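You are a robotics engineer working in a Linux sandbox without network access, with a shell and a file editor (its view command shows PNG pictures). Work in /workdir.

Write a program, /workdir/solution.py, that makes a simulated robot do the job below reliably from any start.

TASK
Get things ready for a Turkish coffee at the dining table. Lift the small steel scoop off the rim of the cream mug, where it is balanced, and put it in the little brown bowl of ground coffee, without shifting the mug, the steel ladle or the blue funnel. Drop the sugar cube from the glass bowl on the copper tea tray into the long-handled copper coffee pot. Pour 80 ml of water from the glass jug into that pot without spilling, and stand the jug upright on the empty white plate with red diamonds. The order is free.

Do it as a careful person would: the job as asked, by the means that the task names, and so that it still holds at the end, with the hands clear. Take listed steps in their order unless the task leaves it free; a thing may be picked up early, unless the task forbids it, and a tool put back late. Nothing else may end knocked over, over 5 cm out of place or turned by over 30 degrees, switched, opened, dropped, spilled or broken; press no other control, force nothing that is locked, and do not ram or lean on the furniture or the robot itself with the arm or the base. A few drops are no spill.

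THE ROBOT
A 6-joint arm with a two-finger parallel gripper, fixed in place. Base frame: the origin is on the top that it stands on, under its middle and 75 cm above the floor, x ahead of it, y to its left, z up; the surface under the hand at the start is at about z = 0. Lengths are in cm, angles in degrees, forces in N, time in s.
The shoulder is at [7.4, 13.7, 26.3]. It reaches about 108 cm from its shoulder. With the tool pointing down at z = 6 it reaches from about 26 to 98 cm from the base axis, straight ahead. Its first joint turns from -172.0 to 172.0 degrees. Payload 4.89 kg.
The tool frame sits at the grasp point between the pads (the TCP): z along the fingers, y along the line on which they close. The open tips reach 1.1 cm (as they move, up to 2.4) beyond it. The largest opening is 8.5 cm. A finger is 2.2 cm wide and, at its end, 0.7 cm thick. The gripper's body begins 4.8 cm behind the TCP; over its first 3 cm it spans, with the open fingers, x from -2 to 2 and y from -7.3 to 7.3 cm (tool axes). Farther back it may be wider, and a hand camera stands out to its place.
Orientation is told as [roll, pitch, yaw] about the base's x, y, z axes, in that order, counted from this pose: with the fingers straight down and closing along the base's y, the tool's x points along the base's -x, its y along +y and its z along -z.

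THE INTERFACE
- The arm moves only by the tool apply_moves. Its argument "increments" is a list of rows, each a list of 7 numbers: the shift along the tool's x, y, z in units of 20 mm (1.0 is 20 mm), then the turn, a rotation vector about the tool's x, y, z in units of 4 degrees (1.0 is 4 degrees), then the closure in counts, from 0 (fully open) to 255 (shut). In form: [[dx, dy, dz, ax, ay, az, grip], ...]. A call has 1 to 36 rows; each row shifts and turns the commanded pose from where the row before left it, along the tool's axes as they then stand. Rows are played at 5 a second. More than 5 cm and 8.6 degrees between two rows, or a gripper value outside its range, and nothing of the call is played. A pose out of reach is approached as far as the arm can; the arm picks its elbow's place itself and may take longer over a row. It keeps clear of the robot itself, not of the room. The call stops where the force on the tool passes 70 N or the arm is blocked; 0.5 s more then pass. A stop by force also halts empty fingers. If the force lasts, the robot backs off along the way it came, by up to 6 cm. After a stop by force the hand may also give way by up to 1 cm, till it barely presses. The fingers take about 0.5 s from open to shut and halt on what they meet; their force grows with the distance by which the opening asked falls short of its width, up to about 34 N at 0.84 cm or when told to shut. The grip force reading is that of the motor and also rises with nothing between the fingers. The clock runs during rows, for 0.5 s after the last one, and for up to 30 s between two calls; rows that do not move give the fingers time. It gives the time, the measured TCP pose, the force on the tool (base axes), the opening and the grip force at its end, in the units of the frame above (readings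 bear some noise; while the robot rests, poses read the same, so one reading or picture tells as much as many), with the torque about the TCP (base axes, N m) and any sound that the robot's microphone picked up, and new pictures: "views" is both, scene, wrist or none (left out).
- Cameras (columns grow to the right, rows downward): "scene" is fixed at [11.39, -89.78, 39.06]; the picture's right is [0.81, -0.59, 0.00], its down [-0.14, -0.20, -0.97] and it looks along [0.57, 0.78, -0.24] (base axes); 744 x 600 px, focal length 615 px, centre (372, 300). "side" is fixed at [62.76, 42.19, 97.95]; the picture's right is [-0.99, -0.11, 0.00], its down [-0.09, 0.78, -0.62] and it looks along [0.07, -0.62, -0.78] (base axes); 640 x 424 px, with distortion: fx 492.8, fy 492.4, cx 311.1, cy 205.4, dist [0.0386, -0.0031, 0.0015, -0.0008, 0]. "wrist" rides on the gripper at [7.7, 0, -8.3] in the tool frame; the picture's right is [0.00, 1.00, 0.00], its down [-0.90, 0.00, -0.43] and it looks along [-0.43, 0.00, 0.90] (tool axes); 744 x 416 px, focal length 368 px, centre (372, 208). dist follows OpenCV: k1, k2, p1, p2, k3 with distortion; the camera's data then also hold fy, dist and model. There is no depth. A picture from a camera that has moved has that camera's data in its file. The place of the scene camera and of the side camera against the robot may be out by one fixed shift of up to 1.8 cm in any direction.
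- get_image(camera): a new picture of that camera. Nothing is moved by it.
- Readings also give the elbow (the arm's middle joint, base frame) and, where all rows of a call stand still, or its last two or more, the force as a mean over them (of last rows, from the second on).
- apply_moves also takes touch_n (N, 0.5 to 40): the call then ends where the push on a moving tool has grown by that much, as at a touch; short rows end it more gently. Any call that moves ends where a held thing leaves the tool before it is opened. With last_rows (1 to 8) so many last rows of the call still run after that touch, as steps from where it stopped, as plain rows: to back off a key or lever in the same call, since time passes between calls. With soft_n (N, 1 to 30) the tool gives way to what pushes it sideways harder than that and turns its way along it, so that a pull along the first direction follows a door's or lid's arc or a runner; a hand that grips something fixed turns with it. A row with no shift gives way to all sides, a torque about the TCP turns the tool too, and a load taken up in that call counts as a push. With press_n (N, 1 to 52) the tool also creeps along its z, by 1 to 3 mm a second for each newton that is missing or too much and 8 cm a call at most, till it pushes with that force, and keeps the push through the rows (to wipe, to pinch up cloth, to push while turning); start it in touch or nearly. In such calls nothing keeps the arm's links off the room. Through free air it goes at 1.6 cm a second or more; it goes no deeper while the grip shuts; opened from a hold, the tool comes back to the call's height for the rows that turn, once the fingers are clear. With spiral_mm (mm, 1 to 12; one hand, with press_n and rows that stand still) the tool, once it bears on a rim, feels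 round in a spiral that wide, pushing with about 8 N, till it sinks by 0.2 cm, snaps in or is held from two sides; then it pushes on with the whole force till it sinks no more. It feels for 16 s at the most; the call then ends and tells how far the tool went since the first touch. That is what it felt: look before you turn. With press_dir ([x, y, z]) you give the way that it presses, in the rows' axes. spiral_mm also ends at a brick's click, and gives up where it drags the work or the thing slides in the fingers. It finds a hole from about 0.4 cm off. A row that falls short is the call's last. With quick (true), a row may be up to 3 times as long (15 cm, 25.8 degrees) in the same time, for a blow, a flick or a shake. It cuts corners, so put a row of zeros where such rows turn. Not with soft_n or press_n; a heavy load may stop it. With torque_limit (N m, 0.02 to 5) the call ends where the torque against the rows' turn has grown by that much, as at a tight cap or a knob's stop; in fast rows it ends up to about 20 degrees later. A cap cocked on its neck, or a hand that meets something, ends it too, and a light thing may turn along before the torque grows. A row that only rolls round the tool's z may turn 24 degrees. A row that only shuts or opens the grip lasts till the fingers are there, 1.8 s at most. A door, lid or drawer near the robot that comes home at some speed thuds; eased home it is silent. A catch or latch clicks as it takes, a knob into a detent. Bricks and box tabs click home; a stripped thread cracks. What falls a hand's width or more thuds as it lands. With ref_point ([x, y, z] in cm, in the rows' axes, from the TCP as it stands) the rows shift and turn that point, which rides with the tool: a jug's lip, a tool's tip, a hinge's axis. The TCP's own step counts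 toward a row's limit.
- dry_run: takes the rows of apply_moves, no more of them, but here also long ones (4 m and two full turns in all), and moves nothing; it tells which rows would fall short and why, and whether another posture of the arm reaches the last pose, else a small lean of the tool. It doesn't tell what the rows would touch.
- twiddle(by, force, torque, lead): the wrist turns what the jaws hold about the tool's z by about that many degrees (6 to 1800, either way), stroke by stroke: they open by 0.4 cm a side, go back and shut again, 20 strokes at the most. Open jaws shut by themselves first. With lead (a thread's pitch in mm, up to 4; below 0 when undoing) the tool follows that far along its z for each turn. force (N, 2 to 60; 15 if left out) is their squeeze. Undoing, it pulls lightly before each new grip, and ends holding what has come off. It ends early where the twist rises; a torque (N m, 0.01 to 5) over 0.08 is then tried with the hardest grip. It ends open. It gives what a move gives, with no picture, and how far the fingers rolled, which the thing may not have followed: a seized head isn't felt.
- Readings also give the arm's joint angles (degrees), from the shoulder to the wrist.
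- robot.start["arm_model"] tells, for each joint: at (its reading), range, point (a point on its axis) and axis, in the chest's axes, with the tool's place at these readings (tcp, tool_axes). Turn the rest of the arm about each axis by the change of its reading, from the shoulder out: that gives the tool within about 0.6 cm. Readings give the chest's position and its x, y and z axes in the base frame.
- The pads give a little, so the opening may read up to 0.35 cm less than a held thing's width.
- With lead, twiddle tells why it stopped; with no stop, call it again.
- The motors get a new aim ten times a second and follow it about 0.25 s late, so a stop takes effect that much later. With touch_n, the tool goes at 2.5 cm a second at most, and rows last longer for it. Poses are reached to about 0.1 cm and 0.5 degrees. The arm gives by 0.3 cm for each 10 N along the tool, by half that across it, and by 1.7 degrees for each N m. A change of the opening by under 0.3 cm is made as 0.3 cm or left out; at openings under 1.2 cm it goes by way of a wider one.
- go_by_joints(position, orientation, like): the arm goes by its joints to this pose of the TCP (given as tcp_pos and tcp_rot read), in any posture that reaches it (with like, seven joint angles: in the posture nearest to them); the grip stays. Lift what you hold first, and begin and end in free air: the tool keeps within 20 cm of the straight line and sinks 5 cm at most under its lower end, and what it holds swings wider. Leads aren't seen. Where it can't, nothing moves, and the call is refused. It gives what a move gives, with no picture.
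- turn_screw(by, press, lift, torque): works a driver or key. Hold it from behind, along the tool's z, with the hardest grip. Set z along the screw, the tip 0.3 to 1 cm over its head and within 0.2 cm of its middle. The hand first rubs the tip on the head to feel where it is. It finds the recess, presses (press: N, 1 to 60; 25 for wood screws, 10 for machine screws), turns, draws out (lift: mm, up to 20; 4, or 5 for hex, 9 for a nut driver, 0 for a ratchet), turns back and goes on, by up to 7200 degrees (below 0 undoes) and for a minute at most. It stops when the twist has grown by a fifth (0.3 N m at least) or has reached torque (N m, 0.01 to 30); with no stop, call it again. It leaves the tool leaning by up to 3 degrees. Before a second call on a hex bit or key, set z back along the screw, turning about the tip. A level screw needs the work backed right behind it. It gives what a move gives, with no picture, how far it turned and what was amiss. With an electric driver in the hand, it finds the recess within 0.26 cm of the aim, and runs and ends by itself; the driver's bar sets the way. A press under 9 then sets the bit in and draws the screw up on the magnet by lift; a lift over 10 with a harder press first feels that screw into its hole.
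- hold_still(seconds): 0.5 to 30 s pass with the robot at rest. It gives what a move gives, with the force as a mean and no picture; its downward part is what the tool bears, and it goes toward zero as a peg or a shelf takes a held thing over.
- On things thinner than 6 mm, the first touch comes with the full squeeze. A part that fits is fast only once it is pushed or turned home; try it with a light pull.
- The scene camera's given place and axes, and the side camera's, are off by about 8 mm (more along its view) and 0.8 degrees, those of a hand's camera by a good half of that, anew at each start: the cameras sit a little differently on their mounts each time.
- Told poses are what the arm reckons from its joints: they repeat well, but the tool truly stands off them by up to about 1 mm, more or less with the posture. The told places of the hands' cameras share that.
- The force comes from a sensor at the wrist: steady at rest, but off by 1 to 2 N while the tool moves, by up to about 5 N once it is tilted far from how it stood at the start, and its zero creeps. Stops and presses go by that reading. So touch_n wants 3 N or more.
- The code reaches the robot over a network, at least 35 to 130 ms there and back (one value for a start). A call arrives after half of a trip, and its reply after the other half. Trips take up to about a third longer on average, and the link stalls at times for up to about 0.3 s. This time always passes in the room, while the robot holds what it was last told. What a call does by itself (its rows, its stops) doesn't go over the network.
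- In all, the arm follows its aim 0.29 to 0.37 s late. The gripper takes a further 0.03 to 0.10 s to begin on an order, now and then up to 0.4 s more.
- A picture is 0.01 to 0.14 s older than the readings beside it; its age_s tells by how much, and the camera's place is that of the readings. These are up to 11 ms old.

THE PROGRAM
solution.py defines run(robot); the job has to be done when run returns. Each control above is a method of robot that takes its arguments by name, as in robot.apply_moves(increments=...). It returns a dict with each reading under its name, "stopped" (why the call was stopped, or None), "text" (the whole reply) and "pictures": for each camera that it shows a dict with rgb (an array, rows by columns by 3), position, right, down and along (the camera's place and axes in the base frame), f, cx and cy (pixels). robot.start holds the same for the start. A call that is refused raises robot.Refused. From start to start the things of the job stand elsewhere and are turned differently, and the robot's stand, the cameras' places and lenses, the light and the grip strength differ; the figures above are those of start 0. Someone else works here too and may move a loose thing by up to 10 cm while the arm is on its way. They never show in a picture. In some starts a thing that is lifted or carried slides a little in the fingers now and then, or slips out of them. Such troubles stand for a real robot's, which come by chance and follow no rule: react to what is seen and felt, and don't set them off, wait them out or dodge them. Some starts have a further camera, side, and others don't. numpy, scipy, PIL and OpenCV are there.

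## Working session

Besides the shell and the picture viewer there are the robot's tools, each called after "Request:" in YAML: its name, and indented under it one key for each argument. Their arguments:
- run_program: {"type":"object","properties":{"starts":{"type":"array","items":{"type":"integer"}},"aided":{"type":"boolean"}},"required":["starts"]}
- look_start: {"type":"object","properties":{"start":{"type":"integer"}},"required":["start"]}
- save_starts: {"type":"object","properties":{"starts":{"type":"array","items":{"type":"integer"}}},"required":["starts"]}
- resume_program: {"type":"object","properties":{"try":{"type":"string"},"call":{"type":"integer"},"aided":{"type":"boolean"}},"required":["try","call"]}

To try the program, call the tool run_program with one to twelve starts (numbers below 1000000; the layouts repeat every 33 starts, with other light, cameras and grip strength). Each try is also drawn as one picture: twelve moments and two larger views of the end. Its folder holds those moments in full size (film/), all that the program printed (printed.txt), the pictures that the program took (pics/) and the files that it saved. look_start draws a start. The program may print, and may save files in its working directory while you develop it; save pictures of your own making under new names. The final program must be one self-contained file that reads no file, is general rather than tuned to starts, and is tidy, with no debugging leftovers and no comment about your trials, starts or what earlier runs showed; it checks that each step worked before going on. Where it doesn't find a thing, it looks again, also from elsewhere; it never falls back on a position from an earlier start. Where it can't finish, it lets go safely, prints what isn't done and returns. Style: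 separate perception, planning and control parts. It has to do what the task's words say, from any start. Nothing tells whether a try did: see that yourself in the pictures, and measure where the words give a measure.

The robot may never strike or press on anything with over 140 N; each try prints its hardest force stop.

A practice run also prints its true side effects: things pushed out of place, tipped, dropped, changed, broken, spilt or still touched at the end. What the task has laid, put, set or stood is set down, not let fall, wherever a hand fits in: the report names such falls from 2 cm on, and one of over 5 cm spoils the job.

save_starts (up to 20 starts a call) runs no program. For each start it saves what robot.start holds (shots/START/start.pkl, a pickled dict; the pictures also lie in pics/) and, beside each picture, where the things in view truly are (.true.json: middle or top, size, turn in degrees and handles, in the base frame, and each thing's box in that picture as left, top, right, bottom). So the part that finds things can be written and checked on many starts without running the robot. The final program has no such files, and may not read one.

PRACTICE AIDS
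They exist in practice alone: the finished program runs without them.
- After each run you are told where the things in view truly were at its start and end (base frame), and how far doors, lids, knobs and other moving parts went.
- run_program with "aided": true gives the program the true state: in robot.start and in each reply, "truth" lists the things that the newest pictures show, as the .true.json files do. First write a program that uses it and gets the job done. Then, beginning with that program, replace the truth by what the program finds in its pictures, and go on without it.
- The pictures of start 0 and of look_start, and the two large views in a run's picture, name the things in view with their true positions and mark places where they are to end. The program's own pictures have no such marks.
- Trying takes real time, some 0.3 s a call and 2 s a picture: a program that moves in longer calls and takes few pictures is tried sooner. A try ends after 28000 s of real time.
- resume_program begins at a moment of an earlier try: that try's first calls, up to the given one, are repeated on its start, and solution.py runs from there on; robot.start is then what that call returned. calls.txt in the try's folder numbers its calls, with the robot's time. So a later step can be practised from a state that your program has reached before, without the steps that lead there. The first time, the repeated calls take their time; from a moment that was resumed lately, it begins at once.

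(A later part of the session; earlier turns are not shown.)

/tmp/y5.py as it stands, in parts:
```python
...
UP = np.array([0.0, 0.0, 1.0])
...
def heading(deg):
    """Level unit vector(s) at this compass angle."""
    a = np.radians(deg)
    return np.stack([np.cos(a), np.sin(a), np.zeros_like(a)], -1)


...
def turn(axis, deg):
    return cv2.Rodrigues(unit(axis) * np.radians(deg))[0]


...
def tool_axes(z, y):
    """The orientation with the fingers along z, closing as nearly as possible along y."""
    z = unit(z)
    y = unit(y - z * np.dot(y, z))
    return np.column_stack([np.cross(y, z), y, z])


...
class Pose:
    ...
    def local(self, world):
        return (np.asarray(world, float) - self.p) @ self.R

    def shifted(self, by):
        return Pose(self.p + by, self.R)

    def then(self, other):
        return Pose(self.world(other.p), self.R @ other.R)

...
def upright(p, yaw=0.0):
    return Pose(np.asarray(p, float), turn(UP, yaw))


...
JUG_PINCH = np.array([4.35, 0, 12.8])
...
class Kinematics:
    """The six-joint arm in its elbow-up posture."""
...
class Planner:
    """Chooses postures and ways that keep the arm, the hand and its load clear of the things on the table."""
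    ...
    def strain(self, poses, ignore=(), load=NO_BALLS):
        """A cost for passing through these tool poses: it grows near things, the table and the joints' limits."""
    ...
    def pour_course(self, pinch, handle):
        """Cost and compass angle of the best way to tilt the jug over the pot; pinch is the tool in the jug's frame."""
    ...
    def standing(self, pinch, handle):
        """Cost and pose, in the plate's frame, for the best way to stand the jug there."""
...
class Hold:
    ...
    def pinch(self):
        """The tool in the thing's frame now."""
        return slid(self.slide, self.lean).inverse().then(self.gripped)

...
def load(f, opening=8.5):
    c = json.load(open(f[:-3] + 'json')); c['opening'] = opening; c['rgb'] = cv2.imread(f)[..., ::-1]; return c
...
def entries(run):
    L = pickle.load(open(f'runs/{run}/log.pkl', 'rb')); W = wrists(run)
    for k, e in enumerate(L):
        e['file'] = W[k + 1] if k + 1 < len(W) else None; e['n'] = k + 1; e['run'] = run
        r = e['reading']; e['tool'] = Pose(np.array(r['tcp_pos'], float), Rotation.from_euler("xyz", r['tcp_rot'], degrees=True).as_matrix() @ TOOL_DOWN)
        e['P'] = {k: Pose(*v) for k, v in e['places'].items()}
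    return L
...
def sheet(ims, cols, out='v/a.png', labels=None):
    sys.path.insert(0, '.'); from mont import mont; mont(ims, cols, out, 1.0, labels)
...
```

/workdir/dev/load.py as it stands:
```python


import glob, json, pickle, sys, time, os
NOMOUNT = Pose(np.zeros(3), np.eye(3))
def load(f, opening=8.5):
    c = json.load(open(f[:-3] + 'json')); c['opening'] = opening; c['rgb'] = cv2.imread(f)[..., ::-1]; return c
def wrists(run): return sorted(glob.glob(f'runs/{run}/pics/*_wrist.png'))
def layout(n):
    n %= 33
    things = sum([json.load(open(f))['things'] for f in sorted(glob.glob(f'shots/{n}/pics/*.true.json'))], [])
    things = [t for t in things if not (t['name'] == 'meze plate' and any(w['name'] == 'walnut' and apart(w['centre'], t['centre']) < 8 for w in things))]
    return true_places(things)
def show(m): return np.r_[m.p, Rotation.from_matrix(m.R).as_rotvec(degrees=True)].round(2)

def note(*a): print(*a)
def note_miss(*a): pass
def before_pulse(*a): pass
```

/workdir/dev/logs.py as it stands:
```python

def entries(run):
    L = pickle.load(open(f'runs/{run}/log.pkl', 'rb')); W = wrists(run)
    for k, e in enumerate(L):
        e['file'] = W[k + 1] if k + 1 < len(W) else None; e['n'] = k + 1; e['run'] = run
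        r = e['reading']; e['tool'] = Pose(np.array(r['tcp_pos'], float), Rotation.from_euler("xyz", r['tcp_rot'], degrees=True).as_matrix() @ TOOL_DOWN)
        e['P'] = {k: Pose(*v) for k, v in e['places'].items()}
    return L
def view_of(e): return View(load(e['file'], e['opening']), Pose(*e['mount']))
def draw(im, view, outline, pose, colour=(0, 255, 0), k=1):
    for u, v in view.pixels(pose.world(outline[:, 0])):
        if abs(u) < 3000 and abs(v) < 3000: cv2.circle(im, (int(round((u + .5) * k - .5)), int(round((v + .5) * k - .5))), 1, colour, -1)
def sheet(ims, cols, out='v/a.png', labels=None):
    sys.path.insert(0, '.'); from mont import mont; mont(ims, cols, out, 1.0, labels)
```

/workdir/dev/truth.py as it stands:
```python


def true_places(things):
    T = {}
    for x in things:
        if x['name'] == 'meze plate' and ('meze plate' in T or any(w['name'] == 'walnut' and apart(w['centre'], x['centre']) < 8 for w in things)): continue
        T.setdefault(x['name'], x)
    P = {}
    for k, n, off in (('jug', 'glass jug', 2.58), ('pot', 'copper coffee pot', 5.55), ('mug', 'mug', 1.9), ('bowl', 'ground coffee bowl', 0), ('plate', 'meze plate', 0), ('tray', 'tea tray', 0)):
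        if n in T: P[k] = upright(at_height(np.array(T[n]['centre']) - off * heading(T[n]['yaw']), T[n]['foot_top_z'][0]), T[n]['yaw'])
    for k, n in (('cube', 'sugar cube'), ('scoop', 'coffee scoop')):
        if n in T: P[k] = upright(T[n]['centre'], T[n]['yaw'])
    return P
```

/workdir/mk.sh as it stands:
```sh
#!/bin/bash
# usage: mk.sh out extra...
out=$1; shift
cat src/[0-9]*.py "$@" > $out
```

```bash
cd /workdir; for s in 11 6 8; do echo "=== $s"; grep -v " pic " runs/018_start$s/notes.txt | cut -c1-230 | head -48; done
```

```text
=== 11
72 found pot [ 77.1 -42.9   0. ] 179 err [0.05 0.1  0.  ] -1
87 found jug [83.94  5.7   0.  ] 2 err [0.02 0.25 0.  ] 1
87 level 6.575 onset 68.5
109 confirm jug 0.37 [-0.14 -0.04  0.  ] 0.76
128    true in tool [-1.58 -2.9   4.81] tilt 0 F [-0.4, 0.5, -7.7]
128 confirm pot 0.41 [0.18 0.03 0.  ] 1.0
128 slide 0.5 0.3 lean -0.5
138    true in tool [-1.58 -2.91  4.77] tilt 61 F [-0.7, 3.7, -5.3]
138 before pulse: believed tilt 61.99 true 61 slide 0.3 0.4 tilts [62.1, 63.6, 67.1, 71.1, 73.1, 73.1, 73.1, 73.1, 73.1, 73.1, 70.6, 66.1, 61.6, 59.1] onset 68.5
149    true in tool [-1.48 -2.76  5.55] tilt 1 F [0.3, 1.0, -7.1]
149 confirm pot 0.53 [ 0.09 -0.33  0.  ] 0.48
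149 pot level 3.695 0.161
149 POURED 172.8 onset 68.5 -> was 61.76
149 slide 0.49 0.97 lean 0.4
160    true in tool [-1.46 -2.79  5.65] tilt 1 F [0.4, 0.0, -6.8]
160 slide 0.49 0.8 lean -1.3
160 confirm plate 0.35 [ 0.25 -0.67  0.  ] 0.39
188 found pot [ 77.01 -42.84   0.  ] 179 err [-0.04  0.16  0.  ] -1
192 found tray [ 46.86 -31.95   0.  ] 0 err [-0.14  0.05  0.  ] 0
201 found cube [ 46.05 -39.34   1.98] 3 err [-0.05  0.06  0.48] -1
206 confirm cube 0.72 [-0.    0.04  0.  ] 1.0
209 miss 1.12 0.1 stopped in row 7: the force on the tool changed by as much as was asked; the commanded pose now lies on the row's line, as far along as the tool got [46.14, -39.37, 3.7] /drop_cube/feel/<genexpr>/play/note_miss
218    true in tool [-0.11 -0.04  2.48] tilt 1 F [0.0, -0.1, 0.9]
218 confirm pot 0.53 [0.16 0.   0.  ] 0.77
231 floor change 0.74
234 found bowl [ 80.13 -20.31   0.  ] 0 err [0.03 0.19 0.  ] 26
246 found scoop [ 99.52 -25.15  10.81] 101 err [-0.08  0.15  0.91] 0
262 confirm scoop 0.56 [-0.05 -0.01  0.  ] 0.79
275    true in tool [4.7  0.04 1.38] tilt 13 F [0.4, 0.9, 0.1]
275 confirm bowl 0.55 [-0.06 -0.06  0.  ] 0.44
283 rests [-0.05 -0.02 -0.26]
291 scoop in bowl 0.55 [ 0.15 -0.88  3.55] [ 0. 10. -2.]
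291 cpu 82
=== 6
70 found pot [ 77.04 -42.8    0.  ] 179 err [-0.01  0.2   0.  ] -1
85 found jug [76.97  2.23  0.  ] -55 err [-0.01  0.14  0.  ] -1
85 level 6.497 onset 68.74
103 confirm jug 0.41 [-0.01  0.19  0.  ] 0.74
121    true in tool [-2.32 -3.    4.25] tilt 1 F [-0.1, -0.1, -7.8]
121 confirm pot 0.42 [0.07 0.1  0.  ] 1.0
121 slide 0.43 -0.08 lean -1.1
130    true in tool [-2.33 -2.93  4.15] tilt 62 F [-1.4, 0.0, -10.0]
130 before pulse: believed tilt 62.19 true 62 slide -0.08 -0.1 tilts [62.4, 63.9, 67.4, 71.4, 73.4, 73.4, 73.4, 73.4, 73.4, 73.4, 70.9, 66.4, 61.9, 59.4] onset 68.74
141    true in tool [-2.35 -3.01  4.24] tilt 1 F [0.1, -0.2, -7.2]
141 confirm pot 0.53 [ 0.07 -0.15  0.  ] 0.27
141 pot level 0.2 0.0
141 POURED 0.0 onset 68.74 -> was 73.12
141 slide 0.48 0.2 lean -0.8
150    true in tool [-2.35 -2.91  4.16] tilt 66 F [0.2, -0.3, -8.8]
150 before pulse: believed tilt 66.56 true 66 slide 0.2 0.3 tilts [66.7, 68.2, 71.7, 75.7, 77.7, 77.7, 77.7, 77.7, 77.7, 77.7, 75.2, 70.7, 66.2, 63.7] onset 73.12
162    true in tool [-2.3  -2.97  4.26] tilt 1 F [0.1, 0.2, -6.9]
162 confirm pot 0.55 [ 0.56 -0.11  0.  ] 0.27
162 pot level 0.2 0.0
162 POURED 0.0 onset 73.12 -> was 77.51
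162 slide 0.47 0.15 lean -0.7
172    true in tool [-2.32 -2.94  4.17] tilt 70 F [-0.9, 0.4, -8.7]
172 before pulse: believed tilt 70.8 true 70 slide 0.15 0.2 tilts [71.1, 72.6, 76.1, 80.1, 82.1, 82.1, 82.1, 82.1, 82.1, 82.1, 79.6, 75.1, 70.6, 68.1] onset 77.51
184    true in tool [-2.29 -2.96  4.21] tilt 1 F [-0.1, 0.2, -6.0]
184 confirm pot 0.49 [-0.69  0.16  0.  ] 0.27
184 pot level 0.2 0.0
184 POURED 0.0 onset 77.51 -> was 81.89
184 slide 0.47 -0.16 lean -1.5
194    true in tool [-2.36 -2.94  4.15] tilt 75 F [0.1, 0.0, -7.8]
194 before pulse: believed tilt 75.09 true 75 slide -0.16 -0.2 tilts [75.5, 77.0, 80.5, 84.5, 86.5, 86.5, 86.5, 86.5, 86.5, 86.5, 84.0, 79.5, 75.0, 72.5] onset 81.89
207    true in tool [-2.18 -2.92  4.25] tilt 1 F [0.2, -0.7, -5.8]
207 confirm pot 0.42 [ 0.16 -0.03  0.  ] 0.27
207 pot level 0.2 0.0
207 POURED 0.0 onset 81.89 -> was 86.27
207 slide 0.54 -0.12 lean -1.5
218    true in tool [-2.26 -3.    4.15] tilt 79 F [-0.4, 0.5, -7.4]
218 before pulse: believed tilt 79.34 true 79 slide -0.12 -0.2 tilts [79.9, 81.4, 84.9, 88.9, 90.9, 90.9, 90.9, 90.9, 90.9, 90.9, 88.4, 83.9, 79.4, 76.9] onset 86.27
219 miss 1.5 10.2 None [79.58, -39.02, 18.49] /pour_water/tip/move_rows/play/note_miss
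224 TROUBLE too little water has reached the pot [81.83, -35.42, 25.67] 0.48 [-0.3, -0.2, -4.3]
224    true in tool [-2.21 -2.96  4.28] tilt 1 F [-0.3, -0.2, -4.3]
230    true in tool [-2.29 -2.82  4.23] tilt 1 F [-0.6, -0.1, -4.6]
230 slide 0.54 -0.82 lean 0.6
252 found jug [77.31  2.43  0.  ] -56 err [0.09 0.21 0.  ] -1
262 confirm jug 0.47 [-0.02  0.08  0.  ] 0.73
282    true in tool [-2.32 -2.94  4.21] tilt 1 F [0.0, 0.0, -5.0]
282 confirm pot 0.52 [-0.2   0.04  0.  ] 0.27
282 pot level 0.2 0.0
282 POURED 0.0 onset 86.27 -> was 90.65
=== 8
69 found pot [ 77.01 -43.     0.  ] 179 err [-0.04 -0.    0.  ] -1
83 found jug [73.72 -6.31  0.  ] -9 err [ 0.06 -0.06  0.  ] 1
83 level 6.82 onset 67.73
98 confirm jug 0.42 [-0.17  0.23  0.  ] 0.75
116    true in tool [-2.38 -2.91  4.18] tilt 1 F [-0.1, 0.6, -8.3]
116 confirm pot 0.44 [0.09 0.04 0.  ] 1.0
116 slide 0.48 0.2 lean -0.6
125    true in tool [-2.07 -2.8   5.23] tilt 62 F [1.9, -2.3, -8.9]
125 before pulse: believed tilt 61.16 true 62 slide 0.2 0.3 tilts [61.3, 62.8, 66.3, 70.3, 72.3, 72.3, 72.3, 72.3, 72.3, 72.3, 69.8, 65.3, 60.8, 58.3] onset 67.73
137    true in tool [-2.07 -2.71  5.28] tilt 2 F [0.0, 0.3, -7.7]
137 confirm pot 0.61 [ 0.04 -0.22  0.  ] 0.23
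137 pot level 0.2 0.0
137 POURED 0.0 onset 67.73 -> was 72.11
137 slide 0.45 1.2 lean 0.8
137 TROUBLE the jug has slid too far in the fingers [65.62, -58.53, 25.92] 0.48 [0.0, 0.3, -7.7]
137    true in tool [-2.07 -2.71  5.28] tilt 2 F [0.0, 0.3, -7.7]
147    true in tool [-2.06 -2.75  5.32] tilt 2 F [0.1, 0.7, -7.8]
147 slide 0.48 1.1 lean 0.3
173 found jug [73.38 -5.71  0.  ] -9 err [-0.07  0.19  0.  ] 0
183 confirm jug 0.42 [0.24 0.06 0.  ] 0.75
201    true in tool [ 1.78 -2.83  4.2 ] tilt 0 F [0.1, 0.5, -7.3]
201 confirm pot 0.54 [0.32 0.02 0.  ] 0.25
201 pot level 0.2 0.0
201 POURED 0.0 onset 72.11 -> was 72.11
201 slide 0.38 0.18 lean -0.3
211    true in tool [ 1.89 -2.82  4.43] tilt 65 F [2.4, -2.7, -7.4]
211 before pulse: believed tilt 65.23 true 65 slide 0.18 0.2 tilts [65.7, 67.2, 70.7, 74.7, 76.7, 76.7, 76.7, 76.7, 76.7, 76.7, 74.2, 69.7, 65.2, 62.7] onset 72.11
223    true in tool [ 1.84 -2.92  4.56] tilt 1 F [0.4, 0.9, -6.4]
223 confirm pot 0.48 [ 0.36 -0.1   0.  ] 0.23
223 pot level 0.2 0.0
223 POURED 0.0 onset 72.11 -> was 76.49
223 slide 0.37 0.51 lean -0.1
234    true in tool [ 1.72 -2.84  4.39] tilt 69 F [2.1, -2.7, -7.6]
234 before pulse: believed tilt 70.06 true 69 slide 0.51 0.7 tilts [70.1, 71.6, 75.1, 79.1, 81.1, 81.1, 81.1, 81.1, 81.1, 81.1, 78.6, 74.1, 69.6, 67.1] onset 76.49
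246    true in tool [ 1.85 -2.81  4.67] tilt 1 F [0.0, 0.6, -6.7]
246 confirm pot 0.64 [-0.76  0.13  0.  ] 0.23
246 pot level 0.2 0.0
246 POURED 0.0 onset 76.49 -> was 80.87
246 slide 0.36 0.59 lean -0.0
258    true in tool [ 1.84 -2.82  4.65] tilt 74 F [1.9, -3.4, -6.9]
258 before pulse: believed tilt 74.47 true 74 slide 0.59 0.8 tilts [74.5, 76.0, 79.5, 83.5, 85.5, 85.5, 85.5, 85.5, 85.5, 85.5, 83.0, 78.5, 74.0, 71.5] onset 80.87
270    true in tool [ 1.97 -2.79  5.03] tilt 1 F [0.4, 0.8, -5.3]
270 confirm pot 0.53 [0.05 0.   0.  ] 0.23
270 pot level 0.2 0.0
270 POURED 0.0 onset 80.87 -> was 85.26
270 slide 0.34 1.03 lean -1.2
281    true in tool [ 1.91 -2.84  4.94] tilt 78 F [1.9, -3.5, -5.9]
281 before pulse: believed tilt 78.63 true 78 slide 1.03 1.3 tilts [78.9, 80.4, 83.9, 87.9, 89.9, 89.9, 89.9, 89.9, 89.9, 89.9, 87.4, 82.9, 78.4, 75.9] onset 85.26
```

```bash
cd /workdir; cat > /tmp/x5.py <<'E'
ims=[];labs=[]
for run,ks in (('018_start6',None),('018_start56',None),('018_start38',None),('018_start12',None)):
    L=entries(run)
    E=[e for e in L if 'peek' in e['tag']][:3]
    if run.endswith('38'): E=[e for e in L if 'peek' in e['tag']][:3]
    for e in E: ims.append(cv2.resize(cv2.imread(e['file']),None,fx=.62,fy=.62)); labs.append(f"{run[4:]} {e['n']}")
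sheet(ims,3,labels=labs)
E
./mk.sh /tmp/y5.py dev/truth.py dev/load.py dev/logs.py /tmp/x5.py; python3 /tmp/y5.py; for s in 38 56 40 12 62; do echo "=== $s"; grep -v " pic " runs/018_start$s/notes.txt | cut -c1-200 | head -24; done
```

```text
=== 38
69 found pot [ 76.88 -42.99   0.  ] 179 err [-0.17  0.01  0.  ] -1
83 found jug [83.42  8.24  0.  ] 4 err [-0.1  -0.08  0.  ] 0
83 level 8.334 onset 62.95
106 confirm jug 0.34 [-0.04  0.03  0.  ] 0.76
126    true in tool [-0.97 -1.83  9.15] tilt 9 F [0.1, 0.0, -8.8]
126 confirm pot 0.42 [0.   0.07 0.  ] 1.0
126 slide 0.28 0.31 lean 16.0
136    true in tool [-1.   -1.97  9.15] tilt 47 F [0.9, 1.2, -9.6]
136 before pulse: believed tilt 55.98 true 47 slide 0.31 16.0 tilts [56.6, 58.1, 61.6, 65.6, 67.6, 67.6, 67.6, 67.6, 67.6, 67.6, 65.1, 60.6, 56.1, 53.6] onset 62.95
147 miss 0.55 1.8 None [69.93, -59.84, 26.65] eek/travel/move/move_rows/play/note_miss
147    true in tool [-0.68 -0.02 10.57] tilt 3 F [-0.3, -0.5, -8.7]
147 confirm pot 0.55 [ 0.4 -0.2  0. ] 0.21
147 pot level 0.2 0.0
147 POURED 0.0 onset 62.95 -> was 67.34
147 slide 0.23 -1.36 lean 9.6
158 miss 1.85 0.9 None [79.46, -35.09, 19.57] _water/tip/move/move_rows/play/note_miss
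162 miss 1.85 0.6 None [79.53, -34.07, 22.74] _water/tip/move/move_rows/play/note_miss
162 TROUBLE the arm fell short of its aim [79.53, -34.07, 22.74] 0.32 [0.3, 0.0, -9.6]
162 MOVED ground coffee bowl ([80.7, -16.4, 1.5], 147.3) -> [80.1, -13.2, 1.5] tcp [79.53, -34.07, 22.74]
162 MOVED copper coffee pot ([71.5, -43.0, 5.3], 147.3) -> [79.6, -20.0, 5.3] tcp [79.53, -34.07, 22.74]
162    true in tool [-0.59 -1.34 10.47] tilt 4 F [0.3, 0.0, -9.6]
168    true in tool [-0.55 -1.17 10.5 ] tilt 4 F [-0.5, -0.6, -9.1]
168 slide 0.47 -1.59 lean 1.9
172 miss 5.03 3.8 stopped in row 7: the force on the tool passed its limit at 70 N (the readings are from after the stop); the commanded pose is now the measured one [86.05, 11.96, 17.82] r/straight/m
=== 56
65 found pot [35.4   4.15  0.  ] 46 err [ 0.02 -0.13  0.  ] 1
78 found jug [ 65.08 -15.23   0.  ] 6 err [ 0.15 -0.    0.  ] 1
78 level 6.652 onset 68.25
85 confirm jug 0.42 [-0.11  0.05  0.  ] 0.75
101    true in tool [-2.31 -2.87  4.18] tilt 1 F [-0.3, 0.6, -7.4]
101 confirm pot 0.47 [-0.04 -0.06  0.  ] 0.83
101 slide 0.43 0.02 lean -1.6
109    true in tool [-2.27 -2.95  4.1 ] tilt 61 F [1.5, -0.1, -6.5]
109 before pulse: believed tilt 61.83 true 61 slide 0.02 0.0 tilts [61.9, 63.4, 66.9, 70.9, 72.9, 72.9, 72.9, 72.9, 72.9, 72.9, 70.4, 65.9, 61.4, 58.9] onset 68.25
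120    true in tool [-2.23 -2.89  4.1 ] tilt 1 F [-0.4, 0.8, -7.2]
122    true in tool [-2.24 -2.92  4.19] tilt 1 F [-0.1, 0.7, -6.8]
125    true in tool [-2.31 -2.88  4.23] tilt 1 F [-0.1, 1.4, -6.7]
128    true in tool [-2.25 -2.86  4.2 ] tilt 1 F [-0.2, 0.7, -7.3]
128 TROUBLE the pot can't be seen past the jug [32.33, 20.36, 25.87] 0.48 [-0.2, 0.7, -7.3]
128    true in tool [-2.25 -2.86  4.2 ] tilt 0 F [-0.2, 0.7, -7.3]
136    true in tool [-2.24 -2.93  4.11] tilt 1 F [-0.9, 0.6, -6.4]
136 slide 0.49 -0.18 lean -2.2
162 found jug [ 65.19 -15.36   0.  ] 7 err [0.06 0.01 0.  ] 1
168 confirm jug 0.4 [-0.09  0.04  0.  ] 0.75
186    true in tool [-2.17 -2.96  4.1 ] tilt 1 F [-0.4, 0.7, -7.3]
190    true in tool [-2.2  -2.9   4.18] tilt 1 F [0.3, 1.1, -6.9]
194    true in tool [-2.16 -2.91  4.21] tilt 1 F [0.6, 0.6, -7.4]
197    true in tool [-2.15 -2.94  4.2 ] tilt 1 F [0.0, 0.5, -6.5]
197 TROUBLE the pot can't be seen past the jug [32.32, 20.3, 25.86] 0.48 [0.0, 0.5, -6.5]
=== 40
72 found pot [ 76.93 -42.97   0.  ] 179 err [-0.12  0.03  0.  ] -1
88 found jug [85.52  5.21  0.  ] -86 err [-0.1   0.03  0.  ] 0
88 level 7.358 onset 66.03
117 confirm jug 0.45 [0.14 0.05 0.  ] 0.75
131 miss 22.5 67.9 stopped in row 7: the held thing left the tool; the commanded pose is now the measured one [81.7, -1.66, 24.55] eek/travel/move/move_rows/play/note_miss
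131 TROUBLE stopped in row 7: the held thing left the tool; the commanded pose is now the measured one [81.7, -1.66, 24.55] 0.0 [0.2, -0.4, -0.5]
131    true in tool [ 3.35  2.15 15.77] tilt 0 F [0.2, -0.4, -0.5]
147 found jug [78.83 -0.39  0.  ] -79 err [-0.07 -0.02  0.  ] 0
171 confirm jug 0.41 [0.13 0.05 0.  ] 0.76
193    true in tool [ 2.97 -2.87  4.45] tilt 3 F [-0.7, -0.3, -8.4]
193 confirm pot 0.39 [0.04 0.02 0.  ] 1.0
=== 12
75 found pot [ 77.04 -42.94   0.  ] 179 err [-0.01  0.06  0.  ] -1
89 found jug [81.55 -0.92  0.  ] 94 err [0.07 0.05 0.  ] 0
89 level 8.134 onset 63.59
116 confirm jug 0.29 [0.12 0.14 0.  ] 0.77
134    true in tool [ 3.03 -2.86  4.3 ] tilt 1 F [-0.9, 0.9, -9.2]
134 confirm pot 0.41 [ 0.14 -0.01  0.  ] 1.0
=== 62
68 found pot [42.38 11.28  0.  ] 46 err [0. 0. 0.] 1
84 found jug [ 65.05 -12.34   0.  ] -135 err [0.02 0.03 0.  ] 0
84 level 7.176 onset 66.6
91 confirm jug 0.27 [0.17 0.01 0.  ] 0.77
106    true in tool [ 3.04 -2.76  3.62] tilt 0 F [-0.6, -0.4, -8.0]
106 confirm pot 0.21 [0.05 0.09 0.  ] 1.0
109    true in tool [ 3.07 -2.76  3.7 ] tilt 0 F [-0.6, -0.1, -8.1]
109 confirm pot 0.35 [-0.25  0.18  0.  ] 0.52
111    true in tool [ 3.06 -2.83  3.6 ] tilt 0 F [-0.8, -0.7, -8.7]
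111 confirm pot 0.17 [ 0.21 -0.21  0.  ] 1.0
113    true in tool [ 3.03 -2.76  3.71] tilt 1 F [-0.4, -0.6, -8.6]
113 confirm pot 0.42 [-0.4   0.11  0.  ] 0.67
116    true in tool [ 3.04 -2.71  3.72] tilt 0 F [-0.6, -0.1, -8.5]
116 confirm pot 0.25 [ 0.62 -0.4   0.  ] 1.0
```

View /workdir/v/a.png

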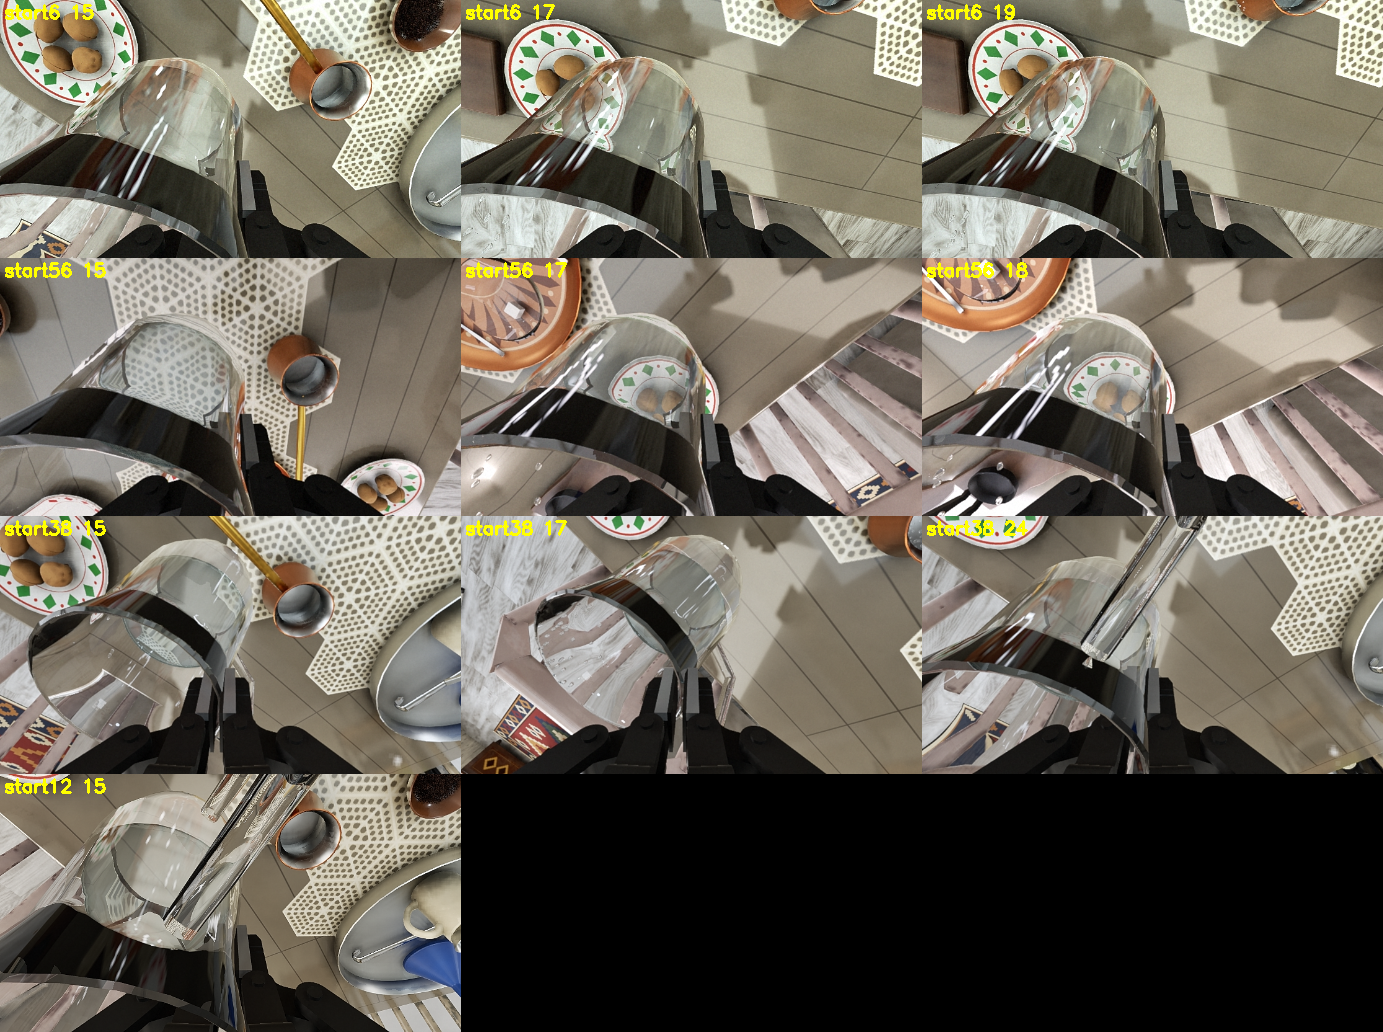

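```bash
cd /workdir; ls runs/018_start38 runs/018_start38/film; sed -n 28,50p runs/018_start38/calls.txt | cut -c1-200; echo; sed -n 28,44p runs/018_start40/calls.txt | cut -c1-200; cat > /tmp/x5.py <<'E'
for s in [6, 8, 10, 11, 12, 14, 38, 40, 46, 56, 60, 62]:
    L=entries(f'018_start{s}'); out=[]; prev=False
    for e in L:
        if e['hold'] and e['hold'][0]=='jug':
            t=[x for x in e['truth'] if x['name']=='glass jug']
            if not prev: out.append(f"\n    [{e['reading']['grasp_force']:.0f}N h{e['hold'][3]} p{np.degrees(np.arcsin(e['hold'][2][1,2])):.0f}]")
            if t:
                c=e['tool'].local(t[0]['centre']); up=e['hold'][2][2]
                out.append(f"{e['reading']['t']:.0f}:{-c@up:.1f}")
            prev=True
        else: prev=False
    print(s,*out)
E
./mk.sh /tmp/y5.py dev/truth.py dev/load.py dev/logs.py /tmp/x5.py; python3 /tmp/y5.py
```

```text
runs/018_start38:
calls.txt
film
film.png
log.pkl
notes.txt
pics
printed.txt
solution.py

runs/018_start38/film:
00_0s.png
01_30s.png
02_83s.png
03_132s.png
04_162s.png
05_213s.png
06_239s.png
07_305s.png
08_378s.png
09_463s.png
10_552s.png
11_668s.png
28 106.1 s get_image
29 107.2 s apply_moves
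30 112.4 s apply_moves
31 113.8 s apply_moves
32 116.4 s apply_moves
33 121.3 s apply_moves
34 125.5 s apply_moves
35 125.6 s get_image
36 131.8 s apply_moves
37 136.3 s apply_moves
38 136.4 s get_image
39 139.7 s apply_moves
40 143.4 s apply_moves
41 147.3 s apply_moves
42 147.3 s get_image
43 154.1 s apply_moves
44 157.9 s apply_moves
45 161.8 s apply_moves
46 161.8 s get_image
47 161.9 s get_image
48 168.1 s apply_moves
49 168.2 s get_image
50 171.6 s apply_moves

28 117.1 s apply_moves
29 117.2 s get_image
30 118.7 s apply_moves
31 124.0 s apply_moves
32 125.8 s apply_moves
33 128.4 s apply_moves
34 130.7 s apply_moves
35 130.9 s get_image
36 131.0 s get_image
37 132.7 s apply_moves
38 133.7 s apply_moves
39 135.5 s apply_moves
40 137.7 s apply_moves
41 137.9 s get_image
42 140.4 s apply_moves
43 140.6 s get_image
44 143.3 s apply_moves
6 
    [23N h-54 p0] 121:4.3 130:4.2 141:4.3 150:4.2 162:4.3 172:4.2 184:4.3 194:4.2 207:4.3 218:4.2 224:4.3 230:4.3 
    [23N h-54 p0] 282:4.3 293:4.2 304:4.3 314:4.2 325:4.2 336:4.2 347:4.2 363:4.3 369:4.2 
    [23N h-54 p0] 421:4.3 438:4.3 443:4.3 
    [23N h-54 p0] 501:4.2 518:4.3 524:4.2 
    [23N h-54 p0] 577:4.3 594:4.2 600:4.3 
    [23N h-54 p0] 639:4.2 645:4.3 650:4.3
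8 
    [28N h-54 p0] 116:4.2 125:5.3 137:5.3 137:5.3 147:5.3 
    [28N h54 p0] 201:4.2 211:4.5 223:4.6 234:4.4 246:4.7 258:4.7 270:5.0 281:4.9 289:5.0 296:5.0 
    [28N h-54 p0] 359:4.6 370:4.4 382:4.7 395:4.7 407:4.9 419:4.8 429:4.8 441:4.7 447:4.8 452:4.8 
    [29N h54 p0] 509:4.3 525:3.7 533:3.7 
    [27N h-54 p0] 595:4.8 611:4.8 616:4.7 
    [28N h54 p0] 664:4.5
10 
    [36N h54 p0] 116:4.3 126:4.1 138:4.3 148:4.2 160:4.2 171:4.1 183:4.2 194:4.6 206:4.9 217:4.7 225:4.8 231:4.9 
    [35N h54 p0] 282:4.9 294:4.6 305:4.8 316:4.7 327:4.8 339:4.7 350:4.7 362:4.7 367:4.8 374:4.8 
    [35N h54 p0] 428:4.3 444:4.9 451:4.8 
    [33N h54 p0] 502:8.8 502:8.5 516:8.8 
    [34N h54 p0] 568:4.6 584:4.9 590:4.8 
    [35N h54 p0] 640:4.2 645:4.2 651:4.2
11 
    [27N h-54 p-7] 128:4.6 138:4.6 149:5.4 160:5.4
12 
    [35N h54 p-13] 134:4.9
14 
    [19N h-54 p0] 104:4.3 113:4.3 124:4.3 134:4.3 146:4.4 156:4.4 168:4.3 178:4.2 190:4.3 200:4.3 208:4.4 214:4.4 
    [19N h-54 p0] 266:4.2 277:4.2 288:4.2 299:4.2 309:4.3 320:4.3 331:4.2 333:4.2 335:4.2 345:4.3 350:4.3 357:4.3 
    [20N h54 p0] 413:4.3 429:4.3 435:4.4 
    [19N h-54 p0] 490:4.2 506:4.3 513:4.3 
    [19N h-54 p0] 566:4.3 581:4.3 588:4.3 
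    [19N h54 p0] 635:4.3
38 
    [36N h-54 p-7] 126:9.0 136:8.2 147:10.0 162:10.0 168:10.1 
    [37N h54 p-7] 217:5.6 219:5.5 222:6.0 225:5.9 225:5.9 236:6.0 
    [38N h-54 p-7] 297:4.6 299:4.7 302:4.7 305:4.6 305:4.6 317:4.9 
    [39N h-54 p-7] 378:4.2 381:4.2 384:4.3 387:4.6 387:4.6 398:5.3 
    [39N h-54 p-7] 460:4.2 463:4.3 466:4.3 469:4.2 469:4.2 480:4.2 
    [35N h-54 p0] 522:9.3
40 
    [26N h54 p-13] 131:16.1 
    [30N h54 p-13] 193:5.1
46 
    [21N h54 p0] 122:4.3 131:4.3 142:4.3 152:4.3 164:4.3 175:4.3 186:4.3 197:4.4 210:4.3 221:4.4 229:4.3 235:4.3 
    [20N h54 p0] 289:4.3 300:4.3 308:4.4 313:4.3 
    [20N h54 p0] 373:4.2 385:4.3 396:4.2 408:4.2 419:4.2 432:4.2 442:4.2 453:4.3 459:4.2 464:4.2 
    [20N h54 p0] 524:4.3 542:4.3 547:4.3 
    [20N h54 p0] 606:4.3 623:4.3 629:4.3 
    [20N h54 p0] 679:4.3
56 
    [34N h-54 p0] 101:4.2 109:4.2 120:4.1 122:4.2 125:4.3 128:4.3 128:4.3 136:4.2 
    [34N h-54 p0] 186:4.1 190:4.2 194:4.3 197:4.2 197:4.2 206:4.2 
    [34N h-54 p0] 258:4.3 261:4.2 266:4.3 268:4.2 268:4.2 277:4.2 
    [34N h-54 p0] 328:4.3 331:4.3 336:4.2 339:4.3 339:4.3 347:4.2 
    [34N h-54 p0] 397:4.3 401:4.3 405:4.4 408:4.3 408:4.3 417:4.3 
    [34N h54 p0] 466:4.3 472:4.3 478:4.3
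60 
    [41N h-54 p0] 113:4.3 121:4.2 133:4.2 134:4.3 138:4.2 140:4.3 140:4.3 156:4.2 
    [41N h54 p0] 212:4.2 214:4.2 217:4.2 220:4.2 220:4.2 228:4.2 
    [42N h54 p0] 276:4.2 278:4.3 281:4.2 285:4.2 285:4.2 292:4.3 
    [42N h54 p0] 339:4.3 341:4.3 344:4.3 348:4.3 348:4.3 355:4.3 
    [41N h-54 p0] 419:4.2 421:4.3 424:4.2 428:4.3 428:4.2 441:4.3 
    [42N h54 p0] 493:4.3
62 
    [19N h54 p-13] 106:4.3 109:4.3 111:4.2 113:4.3 116:4.4
```

```bash
cd /workdir; cat > /tmp/x5.py <<'E'
for s in [12,40,62,11,38]:
    L=entries(f'018_start{s}'); e=next(e for e in L if 'reach' in e['tag'])
    kin=Kinematics(pickle.load(open(f'shots/{s%33}/start.pkl','rb'))); pl=Planner(kin,e['P'])
    print(s,kin.base.round(1),{k:(*v.p[:2].round().tolist(),round(v.yaw)) for k,v in e['P'].items()})
    place=e['P']['jug']
    for pitch in (0,-7,7,-13):
        row=[]
        for side in (1,-1):
            R = turn([0, 1, 0], -1) @ turn([1, 0, 0], pitch) @ tool_axes(-UP, np.array([side, 0, 0.0])); pinch = Pose(JUG_PINCH - 0.5 * (UP + R[:, 2]), R)
            for handle in (54,-54):
                tool = upright(place.p, place.yaw - handle).then(pinch)
                c,a=pl.pour_course(pinch,handle)
                row.append(f"s{side} h{handle} {'cam' if pinch.local(8*heading(handle))[0]>0 else 'far'}: {pl.strain([tool, tool.shifted(8*UP)],['jug']):.0f} {pl.standing(pinch,handle)[0]:.0f} {c:.0f}@{a}")
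        print('  ',pitch,' | '.join(row))
E
./mk.sh /tmp/y5.py dev/truth.py dev/load.py dev/logs.py /tmp/x5.py; python3 /tmp/y5.py
cat > /tmp/x6.py <<'E'
ims=[];labs=[]
for s,n in ((62,3),(40,1),(8,0),(10,0)):
    L=entries(f'018_start{s}')
    E=[e for e in L if 'peek' in e['tag']][:n] if n else [e for e in L if e['hold'] and (500<e['reading']['t']<520 if s==10 else 200<e['reading']['t']<215)]
    for e in E: ims.append(cv2.resize(cv2.imread(e['file']),None,fx=.62,fy=.62)); labs.append(f"{s} {e['n']} w{e['opening']}")
sheet(ims,3,labels=labs)
E
./mk.sh /tmp/y6.py dev/truth.py dev/load.py dev/logs.py /tmp/x6.py; python3 /tmp/y6.py
```

```text
12 [ 6.   0.  26.3] {'mill': (26.0, -26.0, 0), 'mug': (97.0, -25.0, 0), 'bowl': (81.0, -25.0, 0), 'tray': (47.0, -32.0, 0), 'plate': (52.0, -4.0, 0), 'pot': (77.0, -43.0, 179), 'jug': (82.0, -1.0, 94)}
   0 s1 h54 cam: 1 0 inf@None | s1 h-54 far: 1 0 inf@None | s-1 h54 far: 1 0 inf@None | s-1 h-54 cam: 1 0 inf@None
   -7 s1 h54 cam: 1 0 inf@None | s1 h-54 far: 1 0 inf@None | s-1 h54 far: 1 0 inf@None | s-1 h-54 cam: 1 0 inf@None
   7 s1 h54 cam: 1 0 39@70.0 | s1 h-54 far: 1 0 39@70.0 | s-1 h54 far: 1 0 39@70.0 | s-1 h-54 cam: 1 0 39@70.0
   -13 s1 h54 cam: 2 0 11@250.0 | s1 h-54 far: 2 0 11@250.0 | s-1 h54 far: 2 0 13@250.0 | s-1 h-54 cam: 2 0 13@250.0
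40 [ 6.  -0.  26.3] {'mill': (26.0, -26.0, 0), 'mug': (98.0, -24.0, 0), 'bowl': (64.0, -11.0, 0), 'tray': (47.0, -32.0, 0), 'plate': (41.0, -4.0, 0), 'pot': (77.0, -43.0, 179), 'jug': (86.0, 5.0, -86)}
   0 s1 h54 cam: 1 0 inf@None | s1 h-54 far: 1 0 inf@None | s-1 h54 far: 1 0 inf@None | s-1 h-54 cam: 1 0 inf@None
   -7 s1 h54 cam: 1 0 inf@None | s1 h-54 far: 1 0 inf@None | s-1 h54 far: 1 0 inf@None | s-1 h-54 cam: 1 0 inf@None
   7 s1 h54 cam: 1 0 39@70.0 | s1 h-54 far: 1 0 39@70.0 | s-1 h54 far: 1 0 39@70.0 | s-1 h-54 cam: 1 0 39@70.0
   -13 s1 h54 cam: 2 0 8@250.0 | s1 h-54 far: 2 0 8@250.0 | s-1 h54 far: 2 0 9@250.0 | s-1 h-54 cam: 2 0 9@250.0
62 [ 6.  -0.  26.3] {'mill': (90.0, 35.0, 0), 'mug': (34.0, -14.0, 0), 'bowl': (46.0, -4.0, 0), 'tray': (71.0, 25.0, 0), 'plate': (103.0, 13.0, 0), 'pot': (42.0, 11.0, 46), 'jug': (65.0, -12.0, -135)}
   0 s1 h54 cam: 1 inf 1@290.0 | s1 h-54 far: 1 inf 1@290.0 | s-1 h54 far: 1 inf 1@340.0 | s-1 h-54 cam: 1 inf 1@340.0
   -7 s1 h54 cam: 1 inf 1@350.0 | s1 h-54 far: 1 inf 1@350.0 | s-1 h54 far: 1 inf 1@350.0 | s-1 h-54 cam: 1 inf 1@350.0
   7 s1 h54 cam: 1 inf 1@280.0 | s1 h-54 far: 1 inf 1@280.0 | s-1 h54 far: 1 inf 1@330.0 | s-1 h-54 cam: 1 inf 1@330.0
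   -13 s1 h54 cam: 2 8 1@5.0 | s1 h-54 far: 2 8 1@5.0 | s-1 h54 far: 2 8 1@5.0 | s-1 h-54 cam: 2 8 1@5.0
11 [ 6.   0.  26.3] {'mill': (26.0, -26.0, 0), 'mug': (100.0, -27.0, 0), 'bowl': (80.0, -20.0, 0), 'tray': (47.0, -32.0, 0), 'plate': (44.0, 5.0, 0), 'pot': (77.0, -43.0, 179), 'jug': (84.0, 6.0, 2)}
   0 s1 h54 cam: 1 0 inf@None | s1 h-54 far: 1 0 inf@None | s-1 h54 far: 1 0 inf@None | s-1 h-54 cam: 1 0 inf@None
   -7 s1 h54 cam: 1 0 9@240.0 | s1 h-54 far: 1 0 9@240.0 | s-1 h54 far: 1 0 inf@None | s-1 h-54 cam: 1 0 inf@None
   7 s1 h54 cam: 1 0 39@70.0 | s1 h-54 far: 1 0 39@70.0 | s-1 h54 far: 1 0 39@70.0 | s-1 h-54 cam: 1 0 39@70.0
   -13 s1 h54 cam: 2 0 5@250.0 | s1 h-54 far: 2 0 5@250.0 | s-1 h54 far: 2 0 7@250.0 | s-1 h-54 cam: 2 0 7@250.0
38 [ 6.  -0.  26.3] {'mill': (25.0, -26.0, 0), 'mug': (99.0, -27.0, 0), 'bowl': (80.0, -16.0, 0), 'tray': (47.0, -32.0, 0), 'plate': (58.0, 3.0, 0), 'pot': (77.0, -43.0, 179), 'jug': (83.0, 8.0, 4)}
   0 s1 h54 cam: 1 0 inf@None | s1 h-54 far: 1 0 inf@None | s-1 h54 far: 1 0 inf@None | s-1 h-54 cam: 1 0 inf@None
   -7 s1 h54 cam: 1 0 10@240.0 | s1 h-54 far: 1 0 10@240.0 | s-1 h54 far: 1 0 inf@None | s-1 h-54 cam: 1 0 inf@None
   7 s1 h54 cam: 1 0 39@70.0 | s1 h-54 far: 1 0 39@70.0 | s-1 h54 far: 1 0 39@70.0 | s-1 h-54 cam: 1 0 39@70.0
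   -13 s1 h54 cam: 2 0 5@250.0 | s1 h-54 far: 2 0 5@250.0 | s-1 h54 far: 2 0 7@250.0 | s-1 h-54 cam: 2 0 7@250.0
```

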